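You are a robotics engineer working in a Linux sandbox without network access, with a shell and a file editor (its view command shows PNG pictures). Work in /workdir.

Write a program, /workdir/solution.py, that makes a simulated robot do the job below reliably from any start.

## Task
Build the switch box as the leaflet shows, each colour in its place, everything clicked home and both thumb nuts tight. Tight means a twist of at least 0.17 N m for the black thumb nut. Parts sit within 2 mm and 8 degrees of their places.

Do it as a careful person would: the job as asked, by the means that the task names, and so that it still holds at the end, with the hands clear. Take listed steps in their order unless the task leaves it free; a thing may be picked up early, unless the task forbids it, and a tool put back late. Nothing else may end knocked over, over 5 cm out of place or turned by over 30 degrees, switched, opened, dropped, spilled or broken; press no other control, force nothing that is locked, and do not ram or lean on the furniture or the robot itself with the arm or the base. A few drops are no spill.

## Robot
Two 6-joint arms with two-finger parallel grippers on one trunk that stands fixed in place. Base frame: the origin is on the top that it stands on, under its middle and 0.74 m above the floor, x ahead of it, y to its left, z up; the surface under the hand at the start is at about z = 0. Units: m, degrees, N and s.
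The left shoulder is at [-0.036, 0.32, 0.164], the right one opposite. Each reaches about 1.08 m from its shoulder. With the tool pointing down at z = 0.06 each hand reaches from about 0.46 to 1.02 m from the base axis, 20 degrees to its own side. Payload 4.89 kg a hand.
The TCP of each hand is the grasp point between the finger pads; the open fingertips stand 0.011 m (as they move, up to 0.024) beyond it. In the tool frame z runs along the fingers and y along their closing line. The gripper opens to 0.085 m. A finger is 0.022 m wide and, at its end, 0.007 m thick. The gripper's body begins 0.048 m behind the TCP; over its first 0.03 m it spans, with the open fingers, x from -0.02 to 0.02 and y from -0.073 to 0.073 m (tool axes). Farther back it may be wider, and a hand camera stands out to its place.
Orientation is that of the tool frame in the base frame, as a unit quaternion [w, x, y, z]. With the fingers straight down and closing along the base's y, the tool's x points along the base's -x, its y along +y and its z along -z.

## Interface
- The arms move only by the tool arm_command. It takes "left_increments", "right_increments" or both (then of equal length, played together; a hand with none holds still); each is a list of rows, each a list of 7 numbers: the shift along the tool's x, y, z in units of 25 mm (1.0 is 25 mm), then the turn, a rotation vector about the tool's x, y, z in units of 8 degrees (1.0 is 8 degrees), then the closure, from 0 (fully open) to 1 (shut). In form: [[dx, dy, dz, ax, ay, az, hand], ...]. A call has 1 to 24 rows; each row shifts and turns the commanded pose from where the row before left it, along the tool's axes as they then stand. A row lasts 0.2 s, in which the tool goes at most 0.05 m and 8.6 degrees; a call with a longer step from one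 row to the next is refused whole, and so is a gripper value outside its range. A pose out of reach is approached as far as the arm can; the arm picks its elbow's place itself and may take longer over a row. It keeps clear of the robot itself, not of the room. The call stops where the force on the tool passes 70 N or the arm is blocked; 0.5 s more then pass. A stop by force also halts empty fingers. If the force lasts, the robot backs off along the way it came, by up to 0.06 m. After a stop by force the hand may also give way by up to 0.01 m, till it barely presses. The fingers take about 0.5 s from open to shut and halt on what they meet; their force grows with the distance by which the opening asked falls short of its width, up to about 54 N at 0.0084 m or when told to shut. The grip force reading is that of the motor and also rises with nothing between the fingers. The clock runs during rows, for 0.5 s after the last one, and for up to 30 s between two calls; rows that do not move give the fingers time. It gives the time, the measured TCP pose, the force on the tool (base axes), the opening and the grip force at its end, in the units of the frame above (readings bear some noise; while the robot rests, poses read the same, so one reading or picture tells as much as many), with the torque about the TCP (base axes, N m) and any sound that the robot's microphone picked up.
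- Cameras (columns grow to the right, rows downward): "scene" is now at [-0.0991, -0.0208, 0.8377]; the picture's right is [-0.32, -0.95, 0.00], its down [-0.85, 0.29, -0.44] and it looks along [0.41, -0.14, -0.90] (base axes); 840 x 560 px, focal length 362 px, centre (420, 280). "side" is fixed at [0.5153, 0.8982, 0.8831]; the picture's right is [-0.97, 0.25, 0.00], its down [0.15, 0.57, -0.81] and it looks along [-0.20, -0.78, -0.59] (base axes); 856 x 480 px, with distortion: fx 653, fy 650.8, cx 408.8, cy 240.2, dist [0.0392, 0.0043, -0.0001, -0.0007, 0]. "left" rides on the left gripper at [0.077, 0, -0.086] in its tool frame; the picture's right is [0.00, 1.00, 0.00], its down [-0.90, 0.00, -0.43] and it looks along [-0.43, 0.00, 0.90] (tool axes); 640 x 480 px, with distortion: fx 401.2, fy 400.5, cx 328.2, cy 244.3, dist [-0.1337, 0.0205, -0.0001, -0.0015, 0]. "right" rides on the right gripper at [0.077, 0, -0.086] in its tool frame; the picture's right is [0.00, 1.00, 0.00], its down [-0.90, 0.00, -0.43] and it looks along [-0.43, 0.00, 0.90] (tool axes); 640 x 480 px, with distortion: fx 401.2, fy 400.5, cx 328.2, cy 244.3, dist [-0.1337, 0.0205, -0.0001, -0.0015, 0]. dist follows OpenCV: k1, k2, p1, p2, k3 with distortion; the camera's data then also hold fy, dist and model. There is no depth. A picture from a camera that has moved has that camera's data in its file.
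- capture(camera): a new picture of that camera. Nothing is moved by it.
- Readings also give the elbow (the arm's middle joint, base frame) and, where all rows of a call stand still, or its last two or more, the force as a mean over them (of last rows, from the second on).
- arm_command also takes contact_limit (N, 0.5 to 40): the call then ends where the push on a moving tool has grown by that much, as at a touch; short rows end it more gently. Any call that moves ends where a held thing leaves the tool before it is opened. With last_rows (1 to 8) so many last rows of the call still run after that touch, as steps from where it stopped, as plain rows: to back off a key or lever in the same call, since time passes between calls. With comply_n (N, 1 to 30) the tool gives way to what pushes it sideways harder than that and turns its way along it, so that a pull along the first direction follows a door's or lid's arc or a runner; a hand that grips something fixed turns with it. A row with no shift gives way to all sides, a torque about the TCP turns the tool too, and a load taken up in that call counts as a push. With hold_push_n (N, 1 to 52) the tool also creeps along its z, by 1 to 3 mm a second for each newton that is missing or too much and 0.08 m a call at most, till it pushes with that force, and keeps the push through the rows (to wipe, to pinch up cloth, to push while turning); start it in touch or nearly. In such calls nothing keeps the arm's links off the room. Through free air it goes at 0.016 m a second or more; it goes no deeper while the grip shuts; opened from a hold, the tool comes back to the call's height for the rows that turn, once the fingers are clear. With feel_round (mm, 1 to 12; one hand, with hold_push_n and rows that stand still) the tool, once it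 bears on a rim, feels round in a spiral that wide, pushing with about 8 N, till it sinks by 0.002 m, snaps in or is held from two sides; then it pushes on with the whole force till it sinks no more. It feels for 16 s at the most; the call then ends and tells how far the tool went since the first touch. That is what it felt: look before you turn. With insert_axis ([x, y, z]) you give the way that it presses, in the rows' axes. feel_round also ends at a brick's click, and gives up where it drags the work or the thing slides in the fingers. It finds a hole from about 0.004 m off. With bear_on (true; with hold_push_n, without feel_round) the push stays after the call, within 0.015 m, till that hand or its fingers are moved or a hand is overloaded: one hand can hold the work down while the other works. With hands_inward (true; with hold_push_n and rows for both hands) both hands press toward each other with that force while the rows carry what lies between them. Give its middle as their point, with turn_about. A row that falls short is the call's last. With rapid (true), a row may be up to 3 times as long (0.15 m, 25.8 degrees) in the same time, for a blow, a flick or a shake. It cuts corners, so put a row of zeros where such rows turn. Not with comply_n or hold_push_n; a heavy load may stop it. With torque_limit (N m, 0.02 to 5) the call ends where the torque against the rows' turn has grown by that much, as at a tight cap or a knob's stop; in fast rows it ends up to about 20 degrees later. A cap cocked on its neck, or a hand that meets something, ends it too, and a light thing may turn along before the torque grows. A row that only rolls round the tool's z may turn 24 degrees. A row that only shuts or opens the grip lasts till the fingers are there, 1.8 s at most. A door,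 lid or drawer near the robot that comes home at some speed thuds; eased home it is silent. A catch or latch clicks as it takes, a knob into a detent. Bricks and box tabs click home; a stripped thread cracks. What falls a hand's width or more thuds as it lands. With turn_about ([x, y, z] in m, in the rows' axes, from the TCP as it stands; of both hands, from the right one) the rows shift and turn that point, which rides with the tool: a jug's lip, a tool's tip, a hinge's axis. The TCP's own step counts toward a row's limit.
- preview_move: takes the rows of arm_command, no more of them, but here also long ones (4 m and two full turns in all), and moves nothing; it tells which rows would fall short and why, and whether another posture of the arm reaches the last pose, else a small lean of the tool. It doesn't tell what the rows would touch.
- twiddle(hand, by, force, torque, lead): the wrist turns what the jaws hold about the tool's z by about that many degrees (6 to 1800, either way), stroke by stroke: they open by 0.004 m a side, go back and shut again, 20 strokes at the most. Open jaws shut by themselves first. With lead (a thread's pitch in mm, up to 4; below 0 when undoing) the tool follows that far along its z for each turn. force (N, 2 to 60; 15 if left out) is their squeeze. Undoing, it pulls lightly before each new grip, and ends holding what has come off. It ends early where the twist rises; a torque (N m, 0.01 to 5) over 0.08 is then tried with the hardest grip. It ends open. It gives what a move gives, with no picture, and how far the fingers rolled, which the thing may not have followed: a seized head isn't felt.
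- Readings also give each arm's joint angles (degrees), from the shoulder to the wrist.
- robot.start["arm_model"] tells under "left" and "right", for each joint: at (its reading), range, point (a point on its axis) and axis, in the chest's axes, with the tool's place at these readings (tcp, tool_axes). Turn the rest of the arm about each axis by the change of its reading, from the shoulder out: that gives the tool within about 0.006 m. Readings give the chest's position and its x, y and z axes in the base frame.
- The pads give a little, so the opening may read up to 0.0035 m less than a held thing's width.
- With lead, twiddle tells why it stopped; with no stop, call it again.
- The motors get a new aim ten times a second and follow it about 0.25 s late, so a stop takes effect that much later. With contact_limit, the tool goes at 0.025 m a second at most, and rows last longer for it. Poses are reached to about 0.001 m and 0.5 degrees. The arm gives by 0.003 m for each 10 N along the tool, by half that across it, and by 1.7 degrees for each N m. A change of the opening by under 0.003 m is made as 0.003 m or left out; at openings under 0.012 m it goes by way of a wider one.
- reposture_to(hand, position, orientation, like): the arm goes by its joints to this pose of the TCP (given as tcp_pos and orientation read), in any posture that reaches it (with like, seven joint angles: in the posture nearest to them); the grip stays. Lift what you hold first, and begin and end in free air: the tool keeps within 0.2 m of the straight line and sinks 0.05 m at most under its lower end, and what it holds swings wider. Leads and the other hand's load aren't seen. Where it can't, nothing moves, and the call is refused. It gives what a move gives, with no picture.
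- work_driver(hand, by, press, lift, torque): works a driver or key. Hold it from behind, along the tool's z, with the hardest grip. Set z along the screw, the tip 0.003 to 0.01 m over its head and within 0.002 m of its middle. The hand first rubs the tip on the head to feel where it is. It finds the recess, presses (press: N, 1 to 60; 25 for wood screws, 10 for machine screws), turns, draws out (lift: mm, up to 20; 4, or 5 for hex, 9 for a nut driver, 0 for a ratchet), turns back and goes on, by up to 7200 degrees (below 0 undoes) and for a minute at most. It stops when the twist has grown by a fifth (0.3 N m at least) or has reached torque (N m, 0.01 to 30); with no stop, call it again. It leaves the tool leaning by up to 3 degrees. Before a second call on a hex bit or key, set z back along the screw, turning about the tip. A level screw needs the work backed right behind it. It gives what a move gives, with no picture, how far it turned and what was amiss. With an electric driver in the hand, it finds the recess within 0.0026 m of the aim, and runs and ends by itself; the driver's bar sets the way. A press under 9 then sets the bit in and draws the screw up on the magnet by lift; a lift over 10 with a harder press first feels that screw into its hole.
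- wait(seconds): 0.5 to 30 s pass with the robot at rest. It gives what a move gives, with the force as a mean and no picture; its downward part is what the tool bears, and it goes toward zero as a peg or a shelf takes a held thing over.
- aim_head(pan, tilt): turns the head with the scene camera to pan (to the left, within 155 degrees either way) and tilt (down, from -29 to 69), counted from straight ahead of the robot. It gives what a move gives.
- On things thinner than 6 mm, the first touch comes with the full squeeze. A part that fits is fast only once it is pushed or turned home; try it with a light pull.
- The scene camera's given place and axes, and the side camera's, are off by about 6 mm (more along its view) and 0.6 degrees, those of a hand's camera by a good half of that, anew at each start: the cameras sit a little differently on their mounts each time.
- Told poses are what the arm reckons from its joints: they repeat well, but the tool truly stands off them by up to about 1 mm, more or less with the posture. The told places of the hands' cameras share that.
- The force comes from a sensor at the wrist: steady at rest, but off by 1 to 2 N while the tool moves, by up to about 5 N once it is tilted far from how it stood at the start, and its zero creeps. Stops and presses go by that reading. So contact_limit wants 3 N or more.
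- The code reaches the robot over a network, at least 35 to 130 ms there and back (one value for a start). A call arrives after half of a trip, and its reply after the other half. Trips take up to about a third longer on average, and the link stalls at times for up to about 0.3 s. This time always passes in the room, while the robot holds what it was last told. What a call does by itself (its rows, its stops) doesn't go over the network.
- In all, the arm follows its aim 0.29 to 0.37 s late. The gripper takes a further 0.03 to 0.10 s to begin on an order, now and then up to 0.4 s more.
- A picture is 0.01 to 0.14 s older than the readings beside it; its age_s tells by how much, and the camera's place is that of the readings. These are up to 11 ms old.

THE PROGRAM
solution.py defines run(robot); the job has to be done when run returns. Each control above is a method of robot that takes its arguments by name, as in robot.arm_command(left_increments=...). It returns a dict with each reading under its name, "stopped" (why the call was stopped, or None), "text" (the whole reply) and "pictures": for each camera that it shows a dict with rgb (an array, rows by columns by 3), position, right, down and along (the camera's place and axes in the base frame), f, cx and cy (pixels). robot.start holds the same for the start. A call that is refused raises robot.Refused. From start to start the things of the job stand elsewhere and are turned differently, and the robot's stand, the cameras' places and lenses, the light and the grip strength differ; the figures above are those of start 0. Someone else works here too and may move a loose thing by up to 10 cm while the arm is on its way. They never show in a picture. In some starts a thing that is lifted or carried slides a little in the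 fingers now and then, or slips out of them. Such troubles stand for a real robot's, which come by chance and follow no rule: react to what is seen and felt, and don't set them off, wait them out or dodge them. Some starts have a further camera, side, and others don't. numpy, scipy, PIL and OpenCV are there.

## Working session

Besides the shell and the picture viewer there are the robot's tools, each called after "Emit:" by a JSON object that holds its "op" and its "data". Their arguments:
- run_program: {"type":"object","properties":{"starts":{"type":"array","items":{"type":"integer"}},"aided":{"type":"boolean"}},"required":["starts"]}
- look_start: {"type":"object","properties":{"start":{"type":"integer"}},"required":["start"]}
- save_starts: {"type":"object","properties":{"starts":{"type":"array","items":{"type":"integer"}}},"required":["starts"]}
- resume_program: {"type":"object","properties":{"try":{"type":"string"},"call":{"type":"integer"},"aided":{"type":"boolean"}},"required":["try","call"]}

Start 0 reads:
clock: 0.0
left_tcp_pos: [0.3812, -0.0741, 0.3549]
left_orientation: [0.0, 0.001, 1.0, 0.0]
left_wrist_force: [0.0, 0.0, 0.0]
left_moment: [0.0, 0.0, 0.0]
left_grip_width: 0.0853
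left_finger_force: 0.1
left_joint angles: [43.8, 11.1, 0.0, 76.5, 87.7, 90.0, 43.8]
left_elbow: [0.114, 0.3579, 0.581]
right_tcp_pos: [0.2958, -0.7706, 0.2761]
right_orientation: [0.0, 0.0, 1.0, -0.001]
right_wrist_force: [0.0, 0.0, 0.0]
right_moment: [0.0, 0.0, 0.0]
right_grip_width: 0.0853
right_finger_force: 0.1
right_joint angles: [-74.6, -11.8, 0.0, 110.9, 99.2, 90.0, -74.5]
right_elbow: [0.0441, -0.3352, 0.5799]
chest position: [0.0, -0.0002, 0.1641]
chest axes: [[1.0, -0.0002, 0.0], [0.0002, 1.0, 0.0], [0.0, 0.0, 1.0]]
head pan, tilt: [-18.9, 64.1]
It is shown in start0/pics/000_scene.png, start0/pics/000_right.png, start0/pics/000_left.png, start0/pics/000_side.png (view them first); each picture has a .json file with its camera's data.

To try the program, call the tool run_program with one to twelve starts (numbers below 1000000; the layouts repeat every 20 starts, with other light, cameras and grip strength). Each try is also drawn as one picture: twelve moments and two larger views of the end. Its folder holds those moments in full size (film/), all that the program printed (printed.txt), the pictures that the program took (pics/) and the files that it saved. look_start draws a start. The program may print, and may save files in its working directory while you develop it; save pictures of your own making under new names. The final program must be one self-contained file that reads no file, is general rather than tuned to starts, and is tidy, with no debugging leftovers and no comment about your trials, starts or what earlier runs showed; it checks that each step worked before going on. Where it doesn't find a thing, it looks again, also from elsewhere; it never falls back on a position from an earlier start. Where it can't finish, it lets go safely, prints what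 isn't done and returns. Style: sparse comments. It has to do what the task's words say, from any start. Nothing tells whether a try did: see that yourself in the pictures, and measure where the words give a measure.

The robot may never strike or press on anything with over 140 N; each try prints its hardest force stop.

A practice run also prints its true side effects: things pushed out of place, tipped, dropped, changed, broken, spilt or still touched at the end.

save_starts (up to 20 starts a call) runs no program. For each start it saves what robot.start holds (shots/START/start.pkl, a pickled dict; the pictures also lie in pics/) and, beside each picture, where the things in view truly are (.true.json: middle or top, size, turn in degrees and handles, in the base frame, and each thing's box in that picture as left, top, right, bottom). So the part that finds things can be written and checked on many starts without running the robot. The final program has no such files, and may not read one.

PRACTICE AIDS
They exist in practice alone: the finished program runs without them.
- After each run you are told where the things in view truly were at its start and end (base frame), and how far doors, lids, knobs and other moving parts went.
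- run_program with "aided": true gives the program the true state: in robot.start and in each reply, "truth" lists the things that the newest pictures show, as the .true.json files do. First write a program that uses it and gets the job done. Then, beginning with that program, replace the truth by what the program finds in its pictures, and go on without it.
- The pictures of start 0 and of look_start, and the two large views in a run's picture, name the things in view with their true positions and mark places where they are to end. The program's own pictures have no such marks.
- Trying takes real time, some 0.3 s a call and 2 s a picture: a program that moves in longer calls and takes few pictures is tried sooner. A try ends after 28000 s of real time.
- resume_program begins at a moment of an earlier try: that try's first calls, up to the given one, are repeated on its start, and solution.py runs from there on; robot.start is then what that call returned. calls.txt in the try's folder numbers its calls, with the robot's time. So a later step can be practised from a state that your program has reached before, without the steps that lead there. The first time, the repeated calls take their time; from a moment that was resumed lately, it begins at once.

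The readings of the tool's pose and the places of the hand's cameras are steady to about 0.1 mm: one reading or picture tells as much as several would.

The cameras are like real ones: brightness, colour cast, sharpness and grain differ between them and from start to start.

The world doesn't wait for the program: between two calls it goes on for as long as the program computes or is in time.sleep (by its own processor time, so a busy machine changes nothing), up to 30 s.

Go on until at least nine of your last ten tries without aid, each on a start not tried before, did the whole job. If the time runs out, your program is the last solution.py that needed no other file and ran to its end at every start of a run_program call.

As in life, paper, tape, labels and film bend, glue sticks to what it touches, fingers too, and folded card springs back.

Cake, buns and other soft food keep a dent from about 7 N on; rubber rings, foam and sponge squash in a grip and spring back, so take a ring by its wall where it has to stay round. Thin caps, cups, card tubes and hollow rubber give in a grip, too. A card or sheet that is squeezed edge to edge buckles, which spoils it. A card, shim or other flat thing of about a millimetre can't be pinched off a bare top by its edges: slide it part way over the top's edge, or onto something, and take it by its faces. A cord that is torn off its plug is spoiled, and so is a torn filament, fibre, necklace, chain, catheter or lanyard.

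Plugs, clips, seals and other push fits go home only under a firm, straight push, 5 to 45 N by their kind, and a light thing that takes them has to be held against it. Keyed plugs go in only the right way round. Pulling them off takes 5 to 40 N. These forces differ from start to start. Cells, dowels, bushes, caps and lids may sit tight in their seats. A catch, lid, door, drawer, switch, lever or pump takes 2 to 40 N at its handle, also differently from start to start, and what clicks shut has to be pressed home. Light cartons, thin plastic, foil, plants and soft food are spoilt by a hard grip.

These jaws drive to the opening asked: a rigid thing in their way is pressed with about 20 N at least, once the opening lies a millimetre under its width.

```bash
cd /workdir; ls -laR . | head -60; nproc; free -g; python3 -c "import cv2, numpy, scipy; print(cv2.__version__, numpy.__version__, scipy.__version__)"
```

```text
.:
total 16
drwxr-xr-x  4 agent agent 4096 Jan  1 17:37 .
drwxr-xr-x 22 root  root  4096 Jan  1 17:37 ..
drwxr-xr-x  2 agent agent 4096 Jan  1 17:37 pics
drwxr-xr-x  3 agent agent 4096 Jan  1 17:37 start0

./pics:
total 8
drwxr-xr-x 2 agent agent 4096 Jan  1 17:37 .
drwxr-xr-x 4 agent agent 4096 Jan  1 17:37 ..

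./start0:
total 12
drwxr-xr-x 3 agent agent 4096 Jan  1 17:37 .
drwxr-xr-x 4 agent agent 4096 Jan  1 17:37 ..
drwxr-xr-x 2 agent agent 4096 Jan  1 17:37 pics

./start0/pics:
total 2160
drwxr-xr-x 2 agent agent   4096 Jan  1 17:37 .
drwxr-xr-x 3 agent agent   4096 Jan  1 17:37 ..
-rw-r--r-- 1 agent agent    274 Jan  1  1970 000_left.json
-rw-r--r-- 1 agent agent 451327 Jan  1  1970 000_left.png
-rw-r--r-- 1 agent agent    277 Jan  1  1970 000_right.json
-rw-r--r-- 1 agent agent 432702 Jan  1  1970 000_right.png
-rw-r--r-- 1 agent agent    201 Jan  1  1970 000_scene.json
-rw-r--r-- 1 agent agent 699462 Jan  1  1970 000_scene.png
-rw-r--r-- 1 agent agent    277 Jan  1  1970 000_side.json
-rw-r--r-- 1 agent agent 594489 Jan  1  1970 000_side.png
2
               total        used        free      shared  buff/cache   available
Mem:               3           0           3           0           0           3
Swap:              0           0           0
4.12.0 2.3.5 1.16.1
```

View /workdir/start0/pics/000_scene.png

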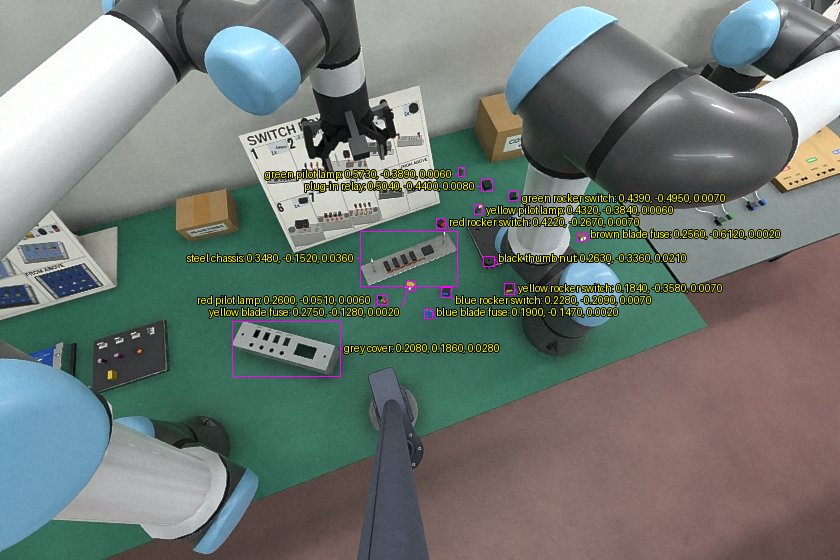

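View /workdir/start0/pics/000_right.png

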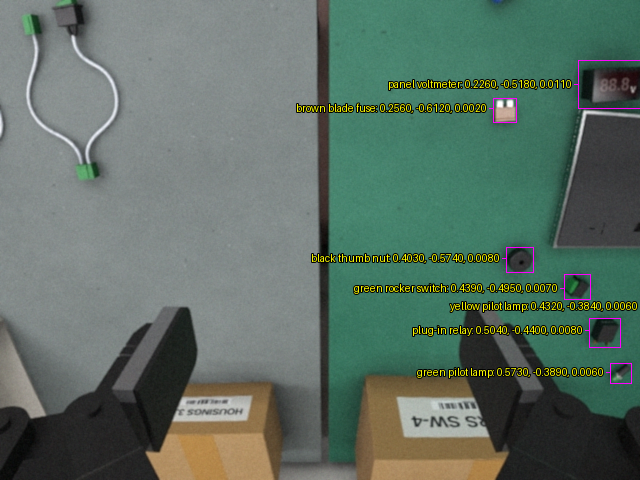

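View /workdir/start0/pics/000_left.png

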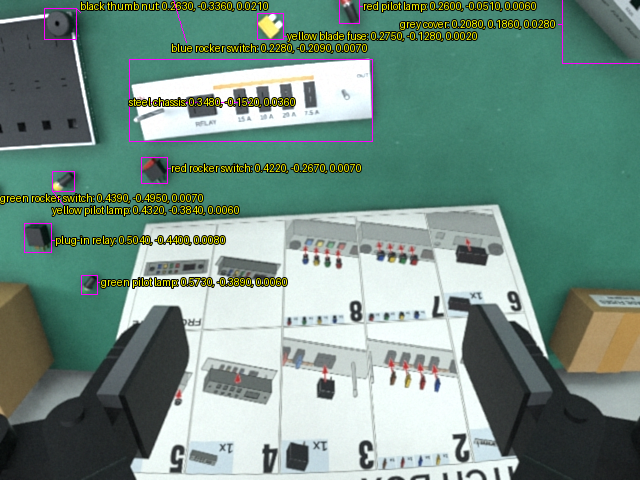

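View /workdir/start0/pics/000_side.png

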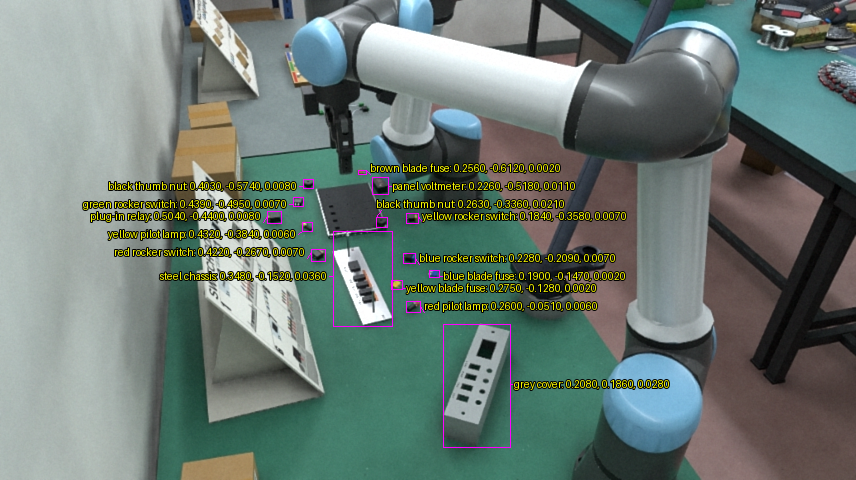

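Emit:
{"op": "save_starts", "data": {"starts": [0,1,2,3,4,5,6,7,8,9,10,11,12,13,14,15,16,17,18,19]}}

```text
shots/0: start.pkl, pics/000_scene.true.json, pics/000_right.true.json, pics/000_left.true.json, pics/000_side.true.json
shots/1: start.pkl, pics/000_scene.true.json, pics/000_right.true.json, pics/000_left.true.json, pics/000_side.true.json
shots/2: start.pkl, pics/000_scene.true.json, pics/000_right.true.json, pics/000_left.true.json, pics/000_side.true.json
shots/3: start.pkl, pics/000_scene.true.json, pics/000_right.true.json, pics/000_left.true.json, pics/000_side.true.json
shots/4: start.pkl, pics/000_scene.true.json, pics/000_right.true.json, pics/000_left.true.json, pics/000_side.true.json
shots/5: start.pkl, pics/000_scene.true.json, pics/000_right.true.json, pics/000_left.true.json, pics/000_side.true.json
shots/6: start.pkl, pics/000_scene.true.json, pics/000_right.true.json, pics/000_left.true.json, pics/000_side.true.json
shots/7: start.pkl, pics/000_scene.true.json, pics/000_right.true.json, pics/000_left.true.json, pics/000_side.true.json
shots/8: start.pkl, pics/000_scene.true.json, pics/000_right.true.json, pics/000_left.true.json, pics/000_side.true.json
shots/9: start.pkl, pics/000_scene.true.json, pics/000_right.true.json, pics/000_left.true.json, pics/000_side.true.json
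shots/10: start.pkl, pics/000_scene.true.json, pics/000_right.true.json, pics/000_left.true.json, pics/000_side.true.json
shots/11: start.pkl, pics/000_scene.true.json, pics/000_right.true.json, pics/000_left.true.json, pics/000_side.true.json
shots/12: start.pkl, pics/000_scene.true.json, pics/000_right.true.json, pics/000_left.true.json, pics/000_side.true.json
shots/13: start.pkl, pics/000_scene.true.json, pics/000_right.true.json, pics/000_left.true.json, pics/000_side.true.json
shots/14: start.pkl, pics/000_scene.true.json, pics/000_right.true.json, pics/000_left.true.json, pics/000_side.true.json
shots/15: start.pkl, pics/000_scene.true.json, pics/000_right.true.json, pics/000_left.true.json, pics/000_side.true.json
shots/16: start.pkl, pics/000_scene.true.json, pics/000_right.true.json, pics/000_left.true.json, pics/000_side.true.json
shots/17: start.pkl, pics/000_scene.true.json, pics/000_right.true.json, pics/000_left.true.json, pics/000_side.true.json
shots/18: start.pkl, pics/000_scene.true.json, pics/000_right.true.json, pics/000_left.true.json, pics/000_side.true.json
shots/19: start.pkl, pics/000_scene.true.json, pics/000_right.true.json, pics/000_left.true.json, pics/000_side.true.json
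```

```bash
cd /workdir; cat start0/pics/*.json
```

```text
{"position": [0.304, -0.074, 0.4405], "right": [0.0017, 1.0, -0.0009], "down": [0.903, -0.0011, 0.4296], "along": [0.4296, -0.0015, -0.903], "f": 401.2, "cx": 328.2, "cy": 244.3, "fy": 400.5, "dist": [-0.1337, 0.0205, -0.0001, -0.0015, 0], "model": "radial", "age_s": 0.047}{"position": [0.2189, -0.7697, 0.3619], "right": [0.0006, 1.0, -0.0021], "down": [0.9029, 0.0004, 0.4297], "along": [0.4297, -0.0022, -0.9029], "f": 401.2, "cx": 328.2, "cy": 244.3, "fy": 400.5, "dist": [-0.1337, 0.0205, -0.0001, -0.0015, 0], "model": "radial", "age_s": 0.038}{"position": [-0.0991, -0.0208, 0.8377], "right": [-0.3239, -0.9461, 0.0], "down": [-0.8509, 0.2913, -0.4371], "along": [0.4136, -0.1416, -0.8994], "f": 362.2, "cx": 420.0, "cy": 280.0, "age_s": 0.019}{"position": [0.5153, 0.8982, 0.8831], "right": [-0.9681, 0.2506, 0.0], "down": [0.1475, 0.5698, -0.8084], "along": [-0.2026, -0.7826, -0.5886], "f": 653.0, "cx": 408.8, "cy": 240.2, "fy": 650.8, "dist": [0.0392, 0.0043, -0.0001, -0.0007, 0], "model": "radial", "age_s": 0.032}
```

```bash
cd /workdir; cat shots/0/pics/000_side.true.json; echo; python3 -c "
import pickle
s=pickle.load(open('shots/0/start.pkl','rb'))
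for k,v in s.items():
    if k!='pictures': print(k, repr(v))
for k,v in s['pictures'].items(): print(k,{a:(b if a!='rgb' else b.shape) for a,b in v.items()})
"; pip list 2>/dev/null
```

```text
{"time_s": 0.0, "things": [{"name": "steel chassis", "centre": [0.348, -0.152, 0.036], "size": [0.25, 0.06, 0.072], "yaw": 95.0, "tilt": 0, "foot_top_z": [0.0, 0.072], "box": [333, 231, 392, 326]}, {"name": "grey cover", "centre": [0.208, 0.186, 0.028], "size": [0.22, 0.056, 0.056], "yaw": 56.0, "tilt": 0, "foot_top_z": [0.0, 0.056], "box": [443, 324, 510, 447]}, {"name": "brown blade fuse", "centre": [0.256, -0.612, 0.002], "size": [0.005, 0.019, 0.019], "yaw": -174.0, "tilt": 87, "foot_top_z": [-0.001, 0.005], "box": [358, 170, 366, 174]}, {"name": "blue blade fuse", "centre": [0.19, -0.147, 0.002], "size": [0.005, 0.019, 0.019], "yaw": -35.0, "tilt": 87, "foot_top_z": [-0.001, 0.005], "box": [429, 270, 439, 277]}, {"name": "yellow blade fuse", "centre": [0.275, -0.128, 0.002], "size": [0.005, 0.019, 0.019], "yaw": 130.0, "tilt": 87, "foot_top_z": [-0.001, 0.005], "box": [391, 280, 402, 289]}, {"name": "plug-in relay", "centre": [0.504, -0.44, 0.008], "size": [0.023, 0.015, 0.032], "yaw": -92.0, "tilt": 90, "foot_top_z": [0.0, 0.015], "box": [267, 211, 281, 223]}, {"name": "black thumb nut", "centre": [0.263, -0.336, 0.021], "size": [0.025, 0.025, 0.016], "yaw": -103.0, "tilt": 0, "foot_top_z": [0.013, 0.029], "box": [376, 217, 387, 227]}, {"name": "black thumb nut", "centre": [0.403, -0.574, 0.008], "size": [0.025, 0.025, 0.016], "yaw": -20.0, "tilt": 0, "foot_top_z": [0.0, 0.016], "box": [303, 179, 313, 188]}, {"name": "panel voltmeter", "centre": [0.226, -0.518, 0.011], "size": [0.048, 0.029, 0.021], "yaw": 97.0, "tilt": 0, "foot_top_z": [0.0, 0.021], "box": [372, 177, 388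, 194]}, {"name": "red rocker switch", "centre": [0.422, -0.267, 0.007], "size": [0.015, 0.021, 0.028], "yaw": 27.0, "tilt": 84, "foot_top_z": [-0.002, 0.016], "box": [311, 249, 325, 261]}, {"name": "green rocker switch", "centre": [0.439, -0.495, 0.007], "size": [0.015, 0.021, 0.028], "yaw": 70.0, "tilt": 84, "foot_top_z": [-0.002, 0.016], "box": [293, 197, 303, 206]}, {"name": "yellow rocker switch", "centre": [0.184, -0.358, 0.007], "size": [0.015, 0.021, 0.028], "yaw": -17.0, "tilt": 84, "foot_top_z": [-0.002, 0.016], "box": [406, 213, 418, 223]}, {"name": "blue rocker switch", "centre": [0.228, -0.209, 0.007], "size": [0.015, 0.021, 0.028], "yaw": -36.0, "tilt": 84, "foot_top_z": [-0.002, 0.016], "box": [403, 253, 415, 263]}, {"name": "red pilot lamp", "centre": [0.26, -0.051, 0.006], "size": [0.013, 0.013, 0.028], "yaw": 26.0, "tilt": 84, "foot_top_z": [-0.002, 0.014], "box": [406, 301, 420, 312]}, {"name": "green pilot lamp", "centre": [0.573, -0.389, 0.006], "size": [0.013, 0.013, 0.028], "yaw": 137.0, "tilt": 84, "foot_top_z": [-0.002, 0.014]}, {"name": "yellow pilot lamp", "centre": [0.432, -0.384, 0.006], "size": [0.013, 0.013, 0.028], "yaw": 122.0, "tilt": 84, "foot_top_z": [-0.002, 0.014], "box": [302, 222, 312, 231]}]}
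stopped None
text 'clock: 0.0\nleft_tcp_pos: [0.3812, -0.0741, 0.3549]\nleft_orientation: [0.0, 0.001, 1.0, 0.0]\nleft_wrist_force: [0.0, 0.0, 0.0]\nleft_moment: [0.0, 0.0, 0.0]\nleft_grip_width: 0.0853\nleft_finger_force: 0.1\nleft_joint angles: [43.8, 11.1, 0.0, 76.5, 87.7, 90.0, 43.8]\nleft_elbow: [0.114, 0.3579, 0.581]\nright_tcp_pos: [0.2958, -0.7706, 0.2761]\nright_orientation: [0.0, 0.0, 1.0, -0.001]\nright_wrist_force: [0.0, 0.0, 0.0]\nright_moment: [0.0, 0.0, 0.0]\nright_grip_width: 0.0853\nright_finger_force: 0.1\nright_joint angles: [-74.6, -11.8, 0.0, 110.9, 99.2, 90.0, -74.5]\nright_elbow: [0.0441, -0.3352, 0.5799]\nchest position: [0.0, -0.0002, 0.1641]\nchest axes: [[1.0, -0.0002, 0.0], [0.0002, 1.0, 0.0], [0.0, 0.0, 1.0]]\nhead pan, tilt: [-18.9, 64.1]'
clock 0.0
left_tcp_pos [0.3812, -0.0741, 0.3549]
left_orientation [0.0, 0.001, 1.0, 0.0]
left_wrist_force [0.0, 0.0, 0.0]
left_moment [0.0, 0.0, 0.0]
left_grip_width 0.0853
left_finger_force 0.1
left_joint angles [43.8, 11.1, 0.0, 76.5, 87.7, 90.0, 43.8]
left_elbow [0.114, 0.3579, 0.581]
right_tcp_pos [0.2958, -0.7706, 0.2761]
right_orientation [0.0, 0.0, 1.0, -0.001]
right_wrist_force [0.0, 0.0, 0.0]
right_moment [0.0, 0.0, 0.0]
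right_grip_width 0.0853
right_finger_force 0.1
right_joint angles [-74.6, -11.8, 0.0, 110.9, 99.2, 90.0, -74.5]
right_elbow [0.0441, -0.3352, 0.5799]
chest position [0.0, -0.0002, 0.1641]
chest axes [[1.0, -0.0002, 0.0], [0.0002, 1.0, 0.0], [0.0, 0.0, 1.0]]
head pan, tilt [-18.9, 64.1]
arm_model {'left': {'at': [43.84, 11.14, 0.0, 76.55, 87.69, 90.01, 43.77], 'range': [[-170.0, 170.0], [-95.0, 112.0], [0.0, 0.0], [2.0, 164.0], [-66.0, 273.0], [-170.0, 170.0], [-175.0, 175.0]], 'point': [[0.06, 0.42, 0.0], [-0.0356, 0.3205, 0.0], [-0.0356, 0.3205, 0.0], [0.1144, 0.3581, 0.417], [0.3969, 0.0868, 0.4329], [0.3089, -0.0048, 0.4329], [0.381, -0.0741, 0.3329]], 'axis': [[0.0, 0.0, -1.0], [0.6927, 0.7213, 0.0], [0.0, 0.0, 0.0], [0.6927, 0.7213, 0.0], [-0.6927, -0.7213, 0.0], [0.7213, -0.6927, 0.0001], [-0.0002, -0.0001, 1.0]], 'slides': [False, False, False, False, False, False, False], 'tcp': [0.3811, -0.074, 0.1908], 'tool_axes': [[-1.0, 0.0013, -0.0002], [0.0013, 1.0, 0.0001], [0.0002, 0.0001, -1.0]]}, 'right': {'at': [-74.55, -11.77, 0.0, 110.9, 99.21, 90.0, -74.52], 'range': [[-170.0, 170.0], [-95.0, 112.0], [0.0, 0.0], [2.0, 164.0], [-66.0, 273.0], [-170.0, 170.0], [-175.0, 175.0]], 'point': [[0.06, -0.42, 0.0], [0.193, -0.3832, 0.0], [0.193, -0.3832, 0.0], [0.0437, -0.3346, 0.4161], [0.1468, -0.7076, 0.3539], [0.2692, -0.6738, 0.3539], [0.2958, -0.7703, 0.254]], 'axis': [[0.0, 0.0, 1.0], [0.9639, 0.2664, 0.0], [0.0, 0.0, 0.0], [0.9639, 0.2664, 0.0], [-0.9639, -0.2664, 0.0], [-0.2664, 0.9639, -0.0012], [0.0004, -0.0012, -1.0]], 'slides': [False, False, False, False, False, False, False], 'tcp': [0.2959, -0.7705, 0.1119], 'tool_axes': [[-1.0, 0.0006, -0.0004], [0.0006, 1.0, -0.0012], [0.0004, -0.0012, -1.0]]}}
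scene {'position': array([-0.0991, -0.0208,  0.8377]), 'right': array([-0.3239, -0.9461,  0.    ]), 'down': array([-0.8509,  0.2913, -0.4371]), 'along': array([ 0.4136, -0.1416, -0.8994]), 'f': 362.2, 'cx': 420.0, 'cy': 280.0, 'age_s': 0.019, 'rgb': (560, 840, 3)}
right {'position': array([ 0.2189, -0.7697,  0.3619]), 'right': array([ 6.0e-04,  1.0e+00, -2.1e-03]), 'down': array([9.029e-01, 4.000e-04, 4.297e-01]), 'along': array([ 0.4297, -0.0022, -0.9029]), 'f': 401.2, 'cx': 328.2, 'cy': 244.3, 'fy': 400.5, 'dist': array([-1.337e-01,  2.050e-02, -1.000e-04, -1.500e-03,  0.000e+00]), 'model': 'radial', 'age_s': 0.038, 'rgb': (480, 640, 3)}
left {'position': array([ 0.304 , -0.074 ,  0.4405]), 'right': array([ 1.7e-03,  1.0e+00, -9.0e-04]), 'down': array([ 0.903 , -0.0011,  0.4296]), 'along': array([ 0.4296, -0.0015, -0.903 ]), 'f': 401.2, 'cx': 328.2, 'cy': 244.3, 'fy': 400.5, 'dist': array([-1.337e-01,  2.050e-02, -1.000e-04, -1.500e-03,  0.000e+00]), 'model': 'radial', 'age_s': 0.047, 'rgb': (480, 640, 3)}
side {'position': array([0.5153, 0.8982, 0.8831]), 'right': array([-0.9681,  0.2506,  0.    ]), 'down': array([ 0.1475,  0.5698, -0.8084]), 'along': array([-0.2026, -0.7826, -0.5886]), 'f': 653.0, 'cx': 408.8, 'cy': 240.2, 'fy': 650.8, 'dist': array([ 0.0392,  0.0043, -0.0001, -0.0007,  0.    ]), 'model': 'radial', 'age_s': 0.032, 'rgb': (480, 856, 3)}
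```

```bash
cd /workdir; mkdir -p tmp; cat > tmp/mont.py <<'EOF'
import pickle, numpy as np, cv2, sys
ims=[]
for i in range(20):
    s=pickle.load(open(f'shots/{i}/start.pkl','rb'))
    im=s['pictures']['scene']['rgb'][:,:,::-1].copy()
    cv2.putText(im,str(i),(10,40),0,1.3,(0,0,255),3)
    ims.append(im)
for k in range(0,20,4):
    m=np.vstack([np.hstack(ims[k:k+2]),np.hstack(ims[k+2:k+4])])
    cv2.imwrite(f'tmp/scene_{k}.png',m)
EOF
python3 tmp/mont.py
python3 - <<'EOF'
import json,glob,pickle
for i in range(20):
    s=pickle.load(open(f'/workdir/shots/{i}/start.pkl','rb'))
    th={}
    for f in glob.glob(f'/workdir/shots/{i}/pics/*.true.json'):
        for t in json.load(open(f))['things']:
            th[(t['name'],tuple(t['centre']))]=t
    print('==',i,len(th),s['left_tcp_pos'],s['right_tcp_pos'],s['head pan, tilt'],s['chest position'])
    for k in sorted(th):
        t=th[k]
        if i<4 or 'chassis' in t['name'] or 'cover' in t['name']: print('   ',t['name'],t['centre'],t['size'],t['yaw'],t['tilt'])
EOF
```

```text
== 0 16 [0.3812, -0.0741, 0.3549] [0.2958, -0.7706, 0.2761] [-18.9, 64.1] [0.0, -0.0002, 0.1641]
    black thumb nut [0.263, -0.336, 0.021] [0.025, 0.025, 0.016] -103.0 0
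    black thumb nut [0.403, -0.574, 0.008] [0.025, 0.025, 0.016] -20.0 0
    blue blade fuse [0.19, -0.147, 0.002] [0.005, 0.019, 0.019] -35.0 87
    blue rocker switch [0.228, -0.209, 0.007] [0.015, 0.021, 0.028] -36.0 84
    brown blade fuse [0.256, -0.612, 0.002] [0.005, 0.019, 0.019] -174.0 87
    green pilot lamp [0.573, -0.389, 0.006] [0.013, 0.013, 0.028] 137.0 84
    green rocker switch [0.439, -0.495, 0.007] [0.015, 0.021, 0.028] 70.0 84
    grey cover [0.208, 0.186, 0.028] [0.22, 0.056, 0.056] 56.0 0
    panel voltmeter [0.226, -0.518, 0.011] [0.048, 0.029, 0.021] 97.0 0
    plug-in relay [0.504, -0.44, 0.008] [0.023, 0.015, 0.032] -92.0 90
    red pilot lamp [0.26, -0.051, 0.006] [0.013, 0.013, 0.028] 26.0 84
    red rocker switch [0.422, -0.267, 0.007] [0.015, 0.021, 0.028] 27.0 84
    steel chassis [0.348, -0.152, 0.036] [0.25, 0.06, 0.072] 95.0 0
    yellow blade fuse [0.275, -0.128, 0.002] [0.005, 0.019, 0.019] 130.0 87
    yellow pilot lamp [0.432, -0.384, 0.006] [0.013, 0.013, 0.028] 122.0 84
    yellow rocker switch [0.184, -0.358, 0.007] [0.015, 0.021, 0.028] -17.0 84
== 1 16 [0.3855, -0.0497, 0.3438] [0.4147, -0.6396, 0.3458] [-12.4, 63.7] [-0.0001, -0.0, 0.1642]
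    black thumb nut [0.16, -0.227, 0.008] [0.025, 0.025, 0.016] -19.0 0
    black thumb nut [0.182, -0.163, 0.008] [0.025, 0.025, 0.016] 134.0 0
    blue blade fuse [0.128, -0.271, 0.002] [0.005, 0.019, 0.019] 152.0 87
    blue rocker switch [0.357, -0.081, 0.007] [0.015, 0.021, 0.028] -10.0 84
    brown blade fuse [0.503, -0.182, 0.002] [0.005, 0.019, 0.019] -173.0 87
    green pilot lamp [0.071, -0.228, 0.006] [0.013, 0.013, 0.028] -23.0 84
    green rocker switch [0.347, -0.333, 0.007] [0.015, 0.021, 0.028] 142.0 84
    grey cover [0.254, 0.214, 0.028] [0.22, 0.056, 0.056] 9.0 0
    panel voltmeter [0.299, -0.257, 0.024] [0.048, 0.029, 0.021] -50.0 0
    plug-in relay [0.425, -0.059, 0.008] [0.023, 0.015, 0.032] 178.0 90
    red blade fuse [0.36, -0.175, 0.002] [0.005, 0.019, 0.019] -61.0 87
    red pilot lamp [0.232, -0.064, 0.006] [0.013, 0.013, 0.028] 32.0 84
    red rocker switch [0.407, -0.112, 0.007] [0.015, 0.021, 0.028] 159.0 84
    steel chassis [0.221, 0.018, 0.036] [0.25, 0.06, 0.072] -13.0 0
    yellow blade fuse [0.167, -0.318, 0.002] [0.005, 0.019, 0.019] 86.0 87
    yellow rocker switch [0.268, -0.359, 0.007] [0.015, 0.021, 0.028] 83.0 84
== 2 16 [0.598, 0.134, 0.3136] [0.6433, -0.4127, 0.2479] [14.3, 66.6] [-0.0, -0.0001, 0.1639]
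    black thumb nut [0.178, 0.052, 0.008] [0.025, 0.025, 0.016] 33.0 0
    black thumb nut [0.222, -0.11, 0.008] [0.025, 0.025, 0.016] 36.0 0
    blue blade fuse [0.37, -0.292, 0.002] [0.005, 0.019, 0.019] 60.0 87
    blue rocker switch [0.434, 0.236, 0.007] [0.015, 0.021, 0.028] -104.0 84
    brown blade fuse [0.373, 0.008, 0.002] [0.005, 0.019, 0.019] -37.0 87
    green pilot lamp [0.18, 0.149, 0.006] [0.013, 0.013, 0.028] 92.0 84
    green rocker switch [0.409, 0.175, 0.007] [0.015, 0.021, 0.028] 24.0 84
    grey cover [0.302, 0.463, 0.028] [0.22, 0.056, 0.056] 115.0 0
    panel voltmeter [0.309, -0.043, 0.024] [0.048, 0.029, 0.021] -171.0 0
    plug-in relay [0.437, -0.028, 0.008] [0.023, 0.015, 0.032] -103.0 90
    red blade fuse [0.362, 0.131, 0.002] [0.005, 0.019, 0.019] 25.0 87
    red pilot lamp [0.456, 0.182, 0.006] [0.013, 0.013, 0.028] -1.0 84
    red rocker switch [0.133, -0.185, 0.007] [0.015, 0.021, 0.028] -87.0 84
    steel chassis [0.305, 0.14, 0.036] [0.25, 0.06, 0.072] -90.0 0
    yellow blade fuse [0.136, -0.111, 0.002] [0.005, 0.019, 0.019] -131.0 87
    yellow rocker switch [0.068, 0.061, 0.007] [0.015, 0.021, 0.028] -97.0 84
== 3 16 [0.479, 0.2919, 0.2611] [0.5479, -0.1195, 0.3353] [23.8, 60.7] [-0.0001, 0.0001, 0.1641]
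    black thumb nut [0.422, -0.133, 0.008] [0.025, 0.025, 0.016] -99.0 0
    black thumb nut [0.455, -0.027, 0.008] [0.025, 0.025, 0.016] 9.0 0
    blue blade fuse [0.35, 0.027, 0.002] [0.005, 0.019, 0.019] 65.0 87
    blue rocker switch [0.237, 0.001, 0.007] [0.015, 0.021, 0.028] 174.0 84
    brown blade fuse [0.181, -0.249, 0.002] [0.005, 0.019, 0.019] 23.0 87
    green pilot lamp [0.454, 0.106, 0.006] [0.013, 0.013, 0.028] 168.0 84
    green rocker switch [0.453, -0.228, 0.007] [0.015, 0.021, 0.028] 106.0 84
    grey cover [0.251, 0.445, 0.028] [0.22, 0.056, 0.056] 93.0 0
    panel voltmeter [0.18, -0.057, 0.011] [0.048, 0.029, 0.021] 110.0 0
    plug-in relay [0.089, -0.148, 0.008] [0.023, 0.015, 0.032] -99.0 90
    red blade fuse [0.274, 0.041, 0.002] [0.005, 0.019, 0.019] 13.0 87
    red pilot lamp [0.508, 0.013, 0.006] [0.013, 0.013, 0.028] -19.0 84
    red rocker switch [0.481, -0.102, 0.007] [0.015, 0.021, 0.028] 121.0 84
    steel chassis [0.375, 0.188, 0.036] [0.25, 0.06, 0.072] 83.0 0
    yellow blade fuse [0.202, -0.21, 0.002] [0.005, 0.019, 0.019] 98.0 87
    yellow rocker switch [0.25, 0.092, 0.007] [0.015, 0.021, 0.028] -158.0 84
== 4 16 [0.5525, 0.0977, 0.254] [0.5406, -0.3615, 0.3396] [-8.7, 61.3] [-0.0001, -0.0001, 0.1639]
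    grey cover [0.27, 0.323, 0.028] [0.22, 0.056, 0.056] 177.0 0
    steel chassis [0.238, 0.132, 0.036] [0.25, 0.06, 0.072] -170.0 0
== 5 16 [0.5404, 0.1501, 0.3201] [0.4979, -0.2597, 0.3259] [11.1, 64.9] [-0.0001, 0.0001, 0.164]
    grey cover [0.254, 0.417, 0.028] [0.22, 0.056, 0.056] -64.0 0
    steel chassis [0.402, 0.132, 0.036] [0.25, 0.06, 0.072] -110.0 0
== 6 16 [0.5375, 0.1627, 0.333] [0.5256, -0.1965, 0.3539] [-0.4, 65.1] [-0.0001, -0.0001, 0.1641]
    grey cover [0.208, 0.275, 0.028] [0.22, 0.056, 0.056] -171.0 0
    steel chassis [0.207, 0.084, 0.036] [0.25, 0.06, 0.072] 41.0 0
== 7 16 [0.5775, 0.3509, 0.3033] [0.547, -0.1241, 0.307] [11.0, 62.5] [-0.0001, 0.0001, 0.164]
    grey cover [0.364, 0.415, 0.028] [0.22, 0.056, 0.056] -14.0 0
    steel chassis [0.252, 0.184, 0.036] [0.25, 0.06, 0.072] -169.0 0
== 8 16 [0.561, 0.0241, 0.25] [0.526, -0.416, 0.3491] [9.4, 62.9] [-0.0001, -0.0, 0.1641]
    grey cover [0.35, 0.325, 0.028] [0.22, 0.056, 0.056] -161.0 0
    steel chassis [0.235, 0.114, 0.036] [0.25, 0.06, 0.072] 178.0 0
== 9 16 [0.5427, 0.1425, 0.2529] [0.5826, -0.406, 0.2884] [5.5, 61.8] [-0.0001, -0.0001, 0.164]
    grey cover [0.279, 0.43, 0.028] [0.22, 0.056, 0.056] -91.0 0
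    steel chassis [0.262, 0.068, 0.036] [0.25, 0.06, 0.072] 35.0 0
== 10 16 [0.5496, 0.1133, 0.2651] [0.439, -0.4057, 0.3067] [-10.2, 64.4] [0.0001, -0.0, 0.164]
    grey cover [0.199, 0.184, 0.028] [0.22, 0.056, 0.056] 154.0 0
    steel chassis [0.399, 0.019, 0.036] [0.25, 0.06, 0.072] -96.0 0
== 11 16 [0.5447, 0.1349, 0.3123] [0.5089, -0.2351, 0.2911] [9.5, 60.1] [0.0001, 0.0002, 0.1639]
    grey cover [0.362, 0.423, 0.028] [0.22, 0.056, 0.056] 7.0 0
    steel chassis [0.34, 0.168, 0.036] [0.25, 0.06, 0.072] 130.0 0
== 12 16 [0.5149, 0.2234, 0.3282] [0.5414, -0.1458, 0.2973] [6.9, 65.7] [0.0002, -0.0, 0.164]
    grey cover [0.382, 0.392, 0.028] [0.22, 0.056, 0.056] -94.0 0
    steel chassis [0.187, 0.163, 0.036] [0.25, 0.06, 0.072] -166.0 0
== 13 16 [0.4729, 0.0405, 0.2674] [0.5774, -0.3578, 0.3342] [-1.4, 62.6] [-0.0, -0.0, 0.164]
    grey cover [0.358, 0.161, 0.028] [0.22, 0.056, 0.056] -93.0 0
    steel chassis [0.195, 0.173, 0.036] [0.25, 0.06, 0.072] -45.0 0
== 14 16 [0.5321, 0.178, 0.3139] [0.5453, -0.2402, 0.2782] [-5.3, 64.5] [0.0, 0.0, 0.164]
    grey cover [0.419, 0.279, 0.028] [0.22, 0.056, 0.056] -70.0 0
    steel chassis [0.305, 0.14, 0.036] [0.25, 0.06, 0.072] -90.0 0
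== 15 16 [0.5217, 0.2073, 0.2821] [0.5877, -0.2349, 0.273] [7.5, 64.1] [-0.0, 0.0, 0.164]
    grey cover [0.274, 0.31, 0.028] [0.22, 0.056, 0.056] -150.0 0
    steel chassis [0.305, 0.09, 0.036] [0.25, 0.06, 0.072] -90.0 0
== 16 16 [0.6075, 0.3095, 0.3187] [0.5845, -0.2168, 0.3158] [10.3, 64.9] [0.0002, 0.0002, 0.1641]
    grey cover [0.273, 0.393, 0.028] [0.22, 0.056, 0.056] 60.0 0
    steel chassis [0.305, 0.14, 0.036] [0.25, 0.06, 0.072] -90.0 0
== 17 16 [0.5137, 0.2257, 0.2679] [0.5303, -0.1839, 0.2661] [-7.5, 63.5] [0.0002, -0.0001, 0.164]
    grey cover [0.314, 0.302, 0.028] [0.22, 0.056, 0.056] -134.0 0
    steel chassis [0.239, 0.137, 0.036] [0.25, 0.06, 0.072] -8.0 0
== 18 16 [0.562, 0.2455, 0.3112] [0.526, -0.1946, 0.2919] [17.5, 62.9] [-0.0002, 0.0002, 0.164]
    grey cover [0.281, 0.493, 0.028] [0.22, 0.056, 0.056] 23.0 0
    steel chassis [0.276, 0.29, 0.036] [0.25, 0.06, 0.072] -40.0 0
== 19 16 [0.5366, 0.1656, 0.2522] [0.4916, -0.3365, 0.2566] [-2.9, 65.7] [0.0, -0.0001, 0.164]
    grey cover [0.319, 0.251, 0.028] [0.22, 0.056, 0.056] 158.0 0
    steel chassis [0.305, 0.04, 0.036] [0.25, 0.06, 0.072] -90.0 0
```

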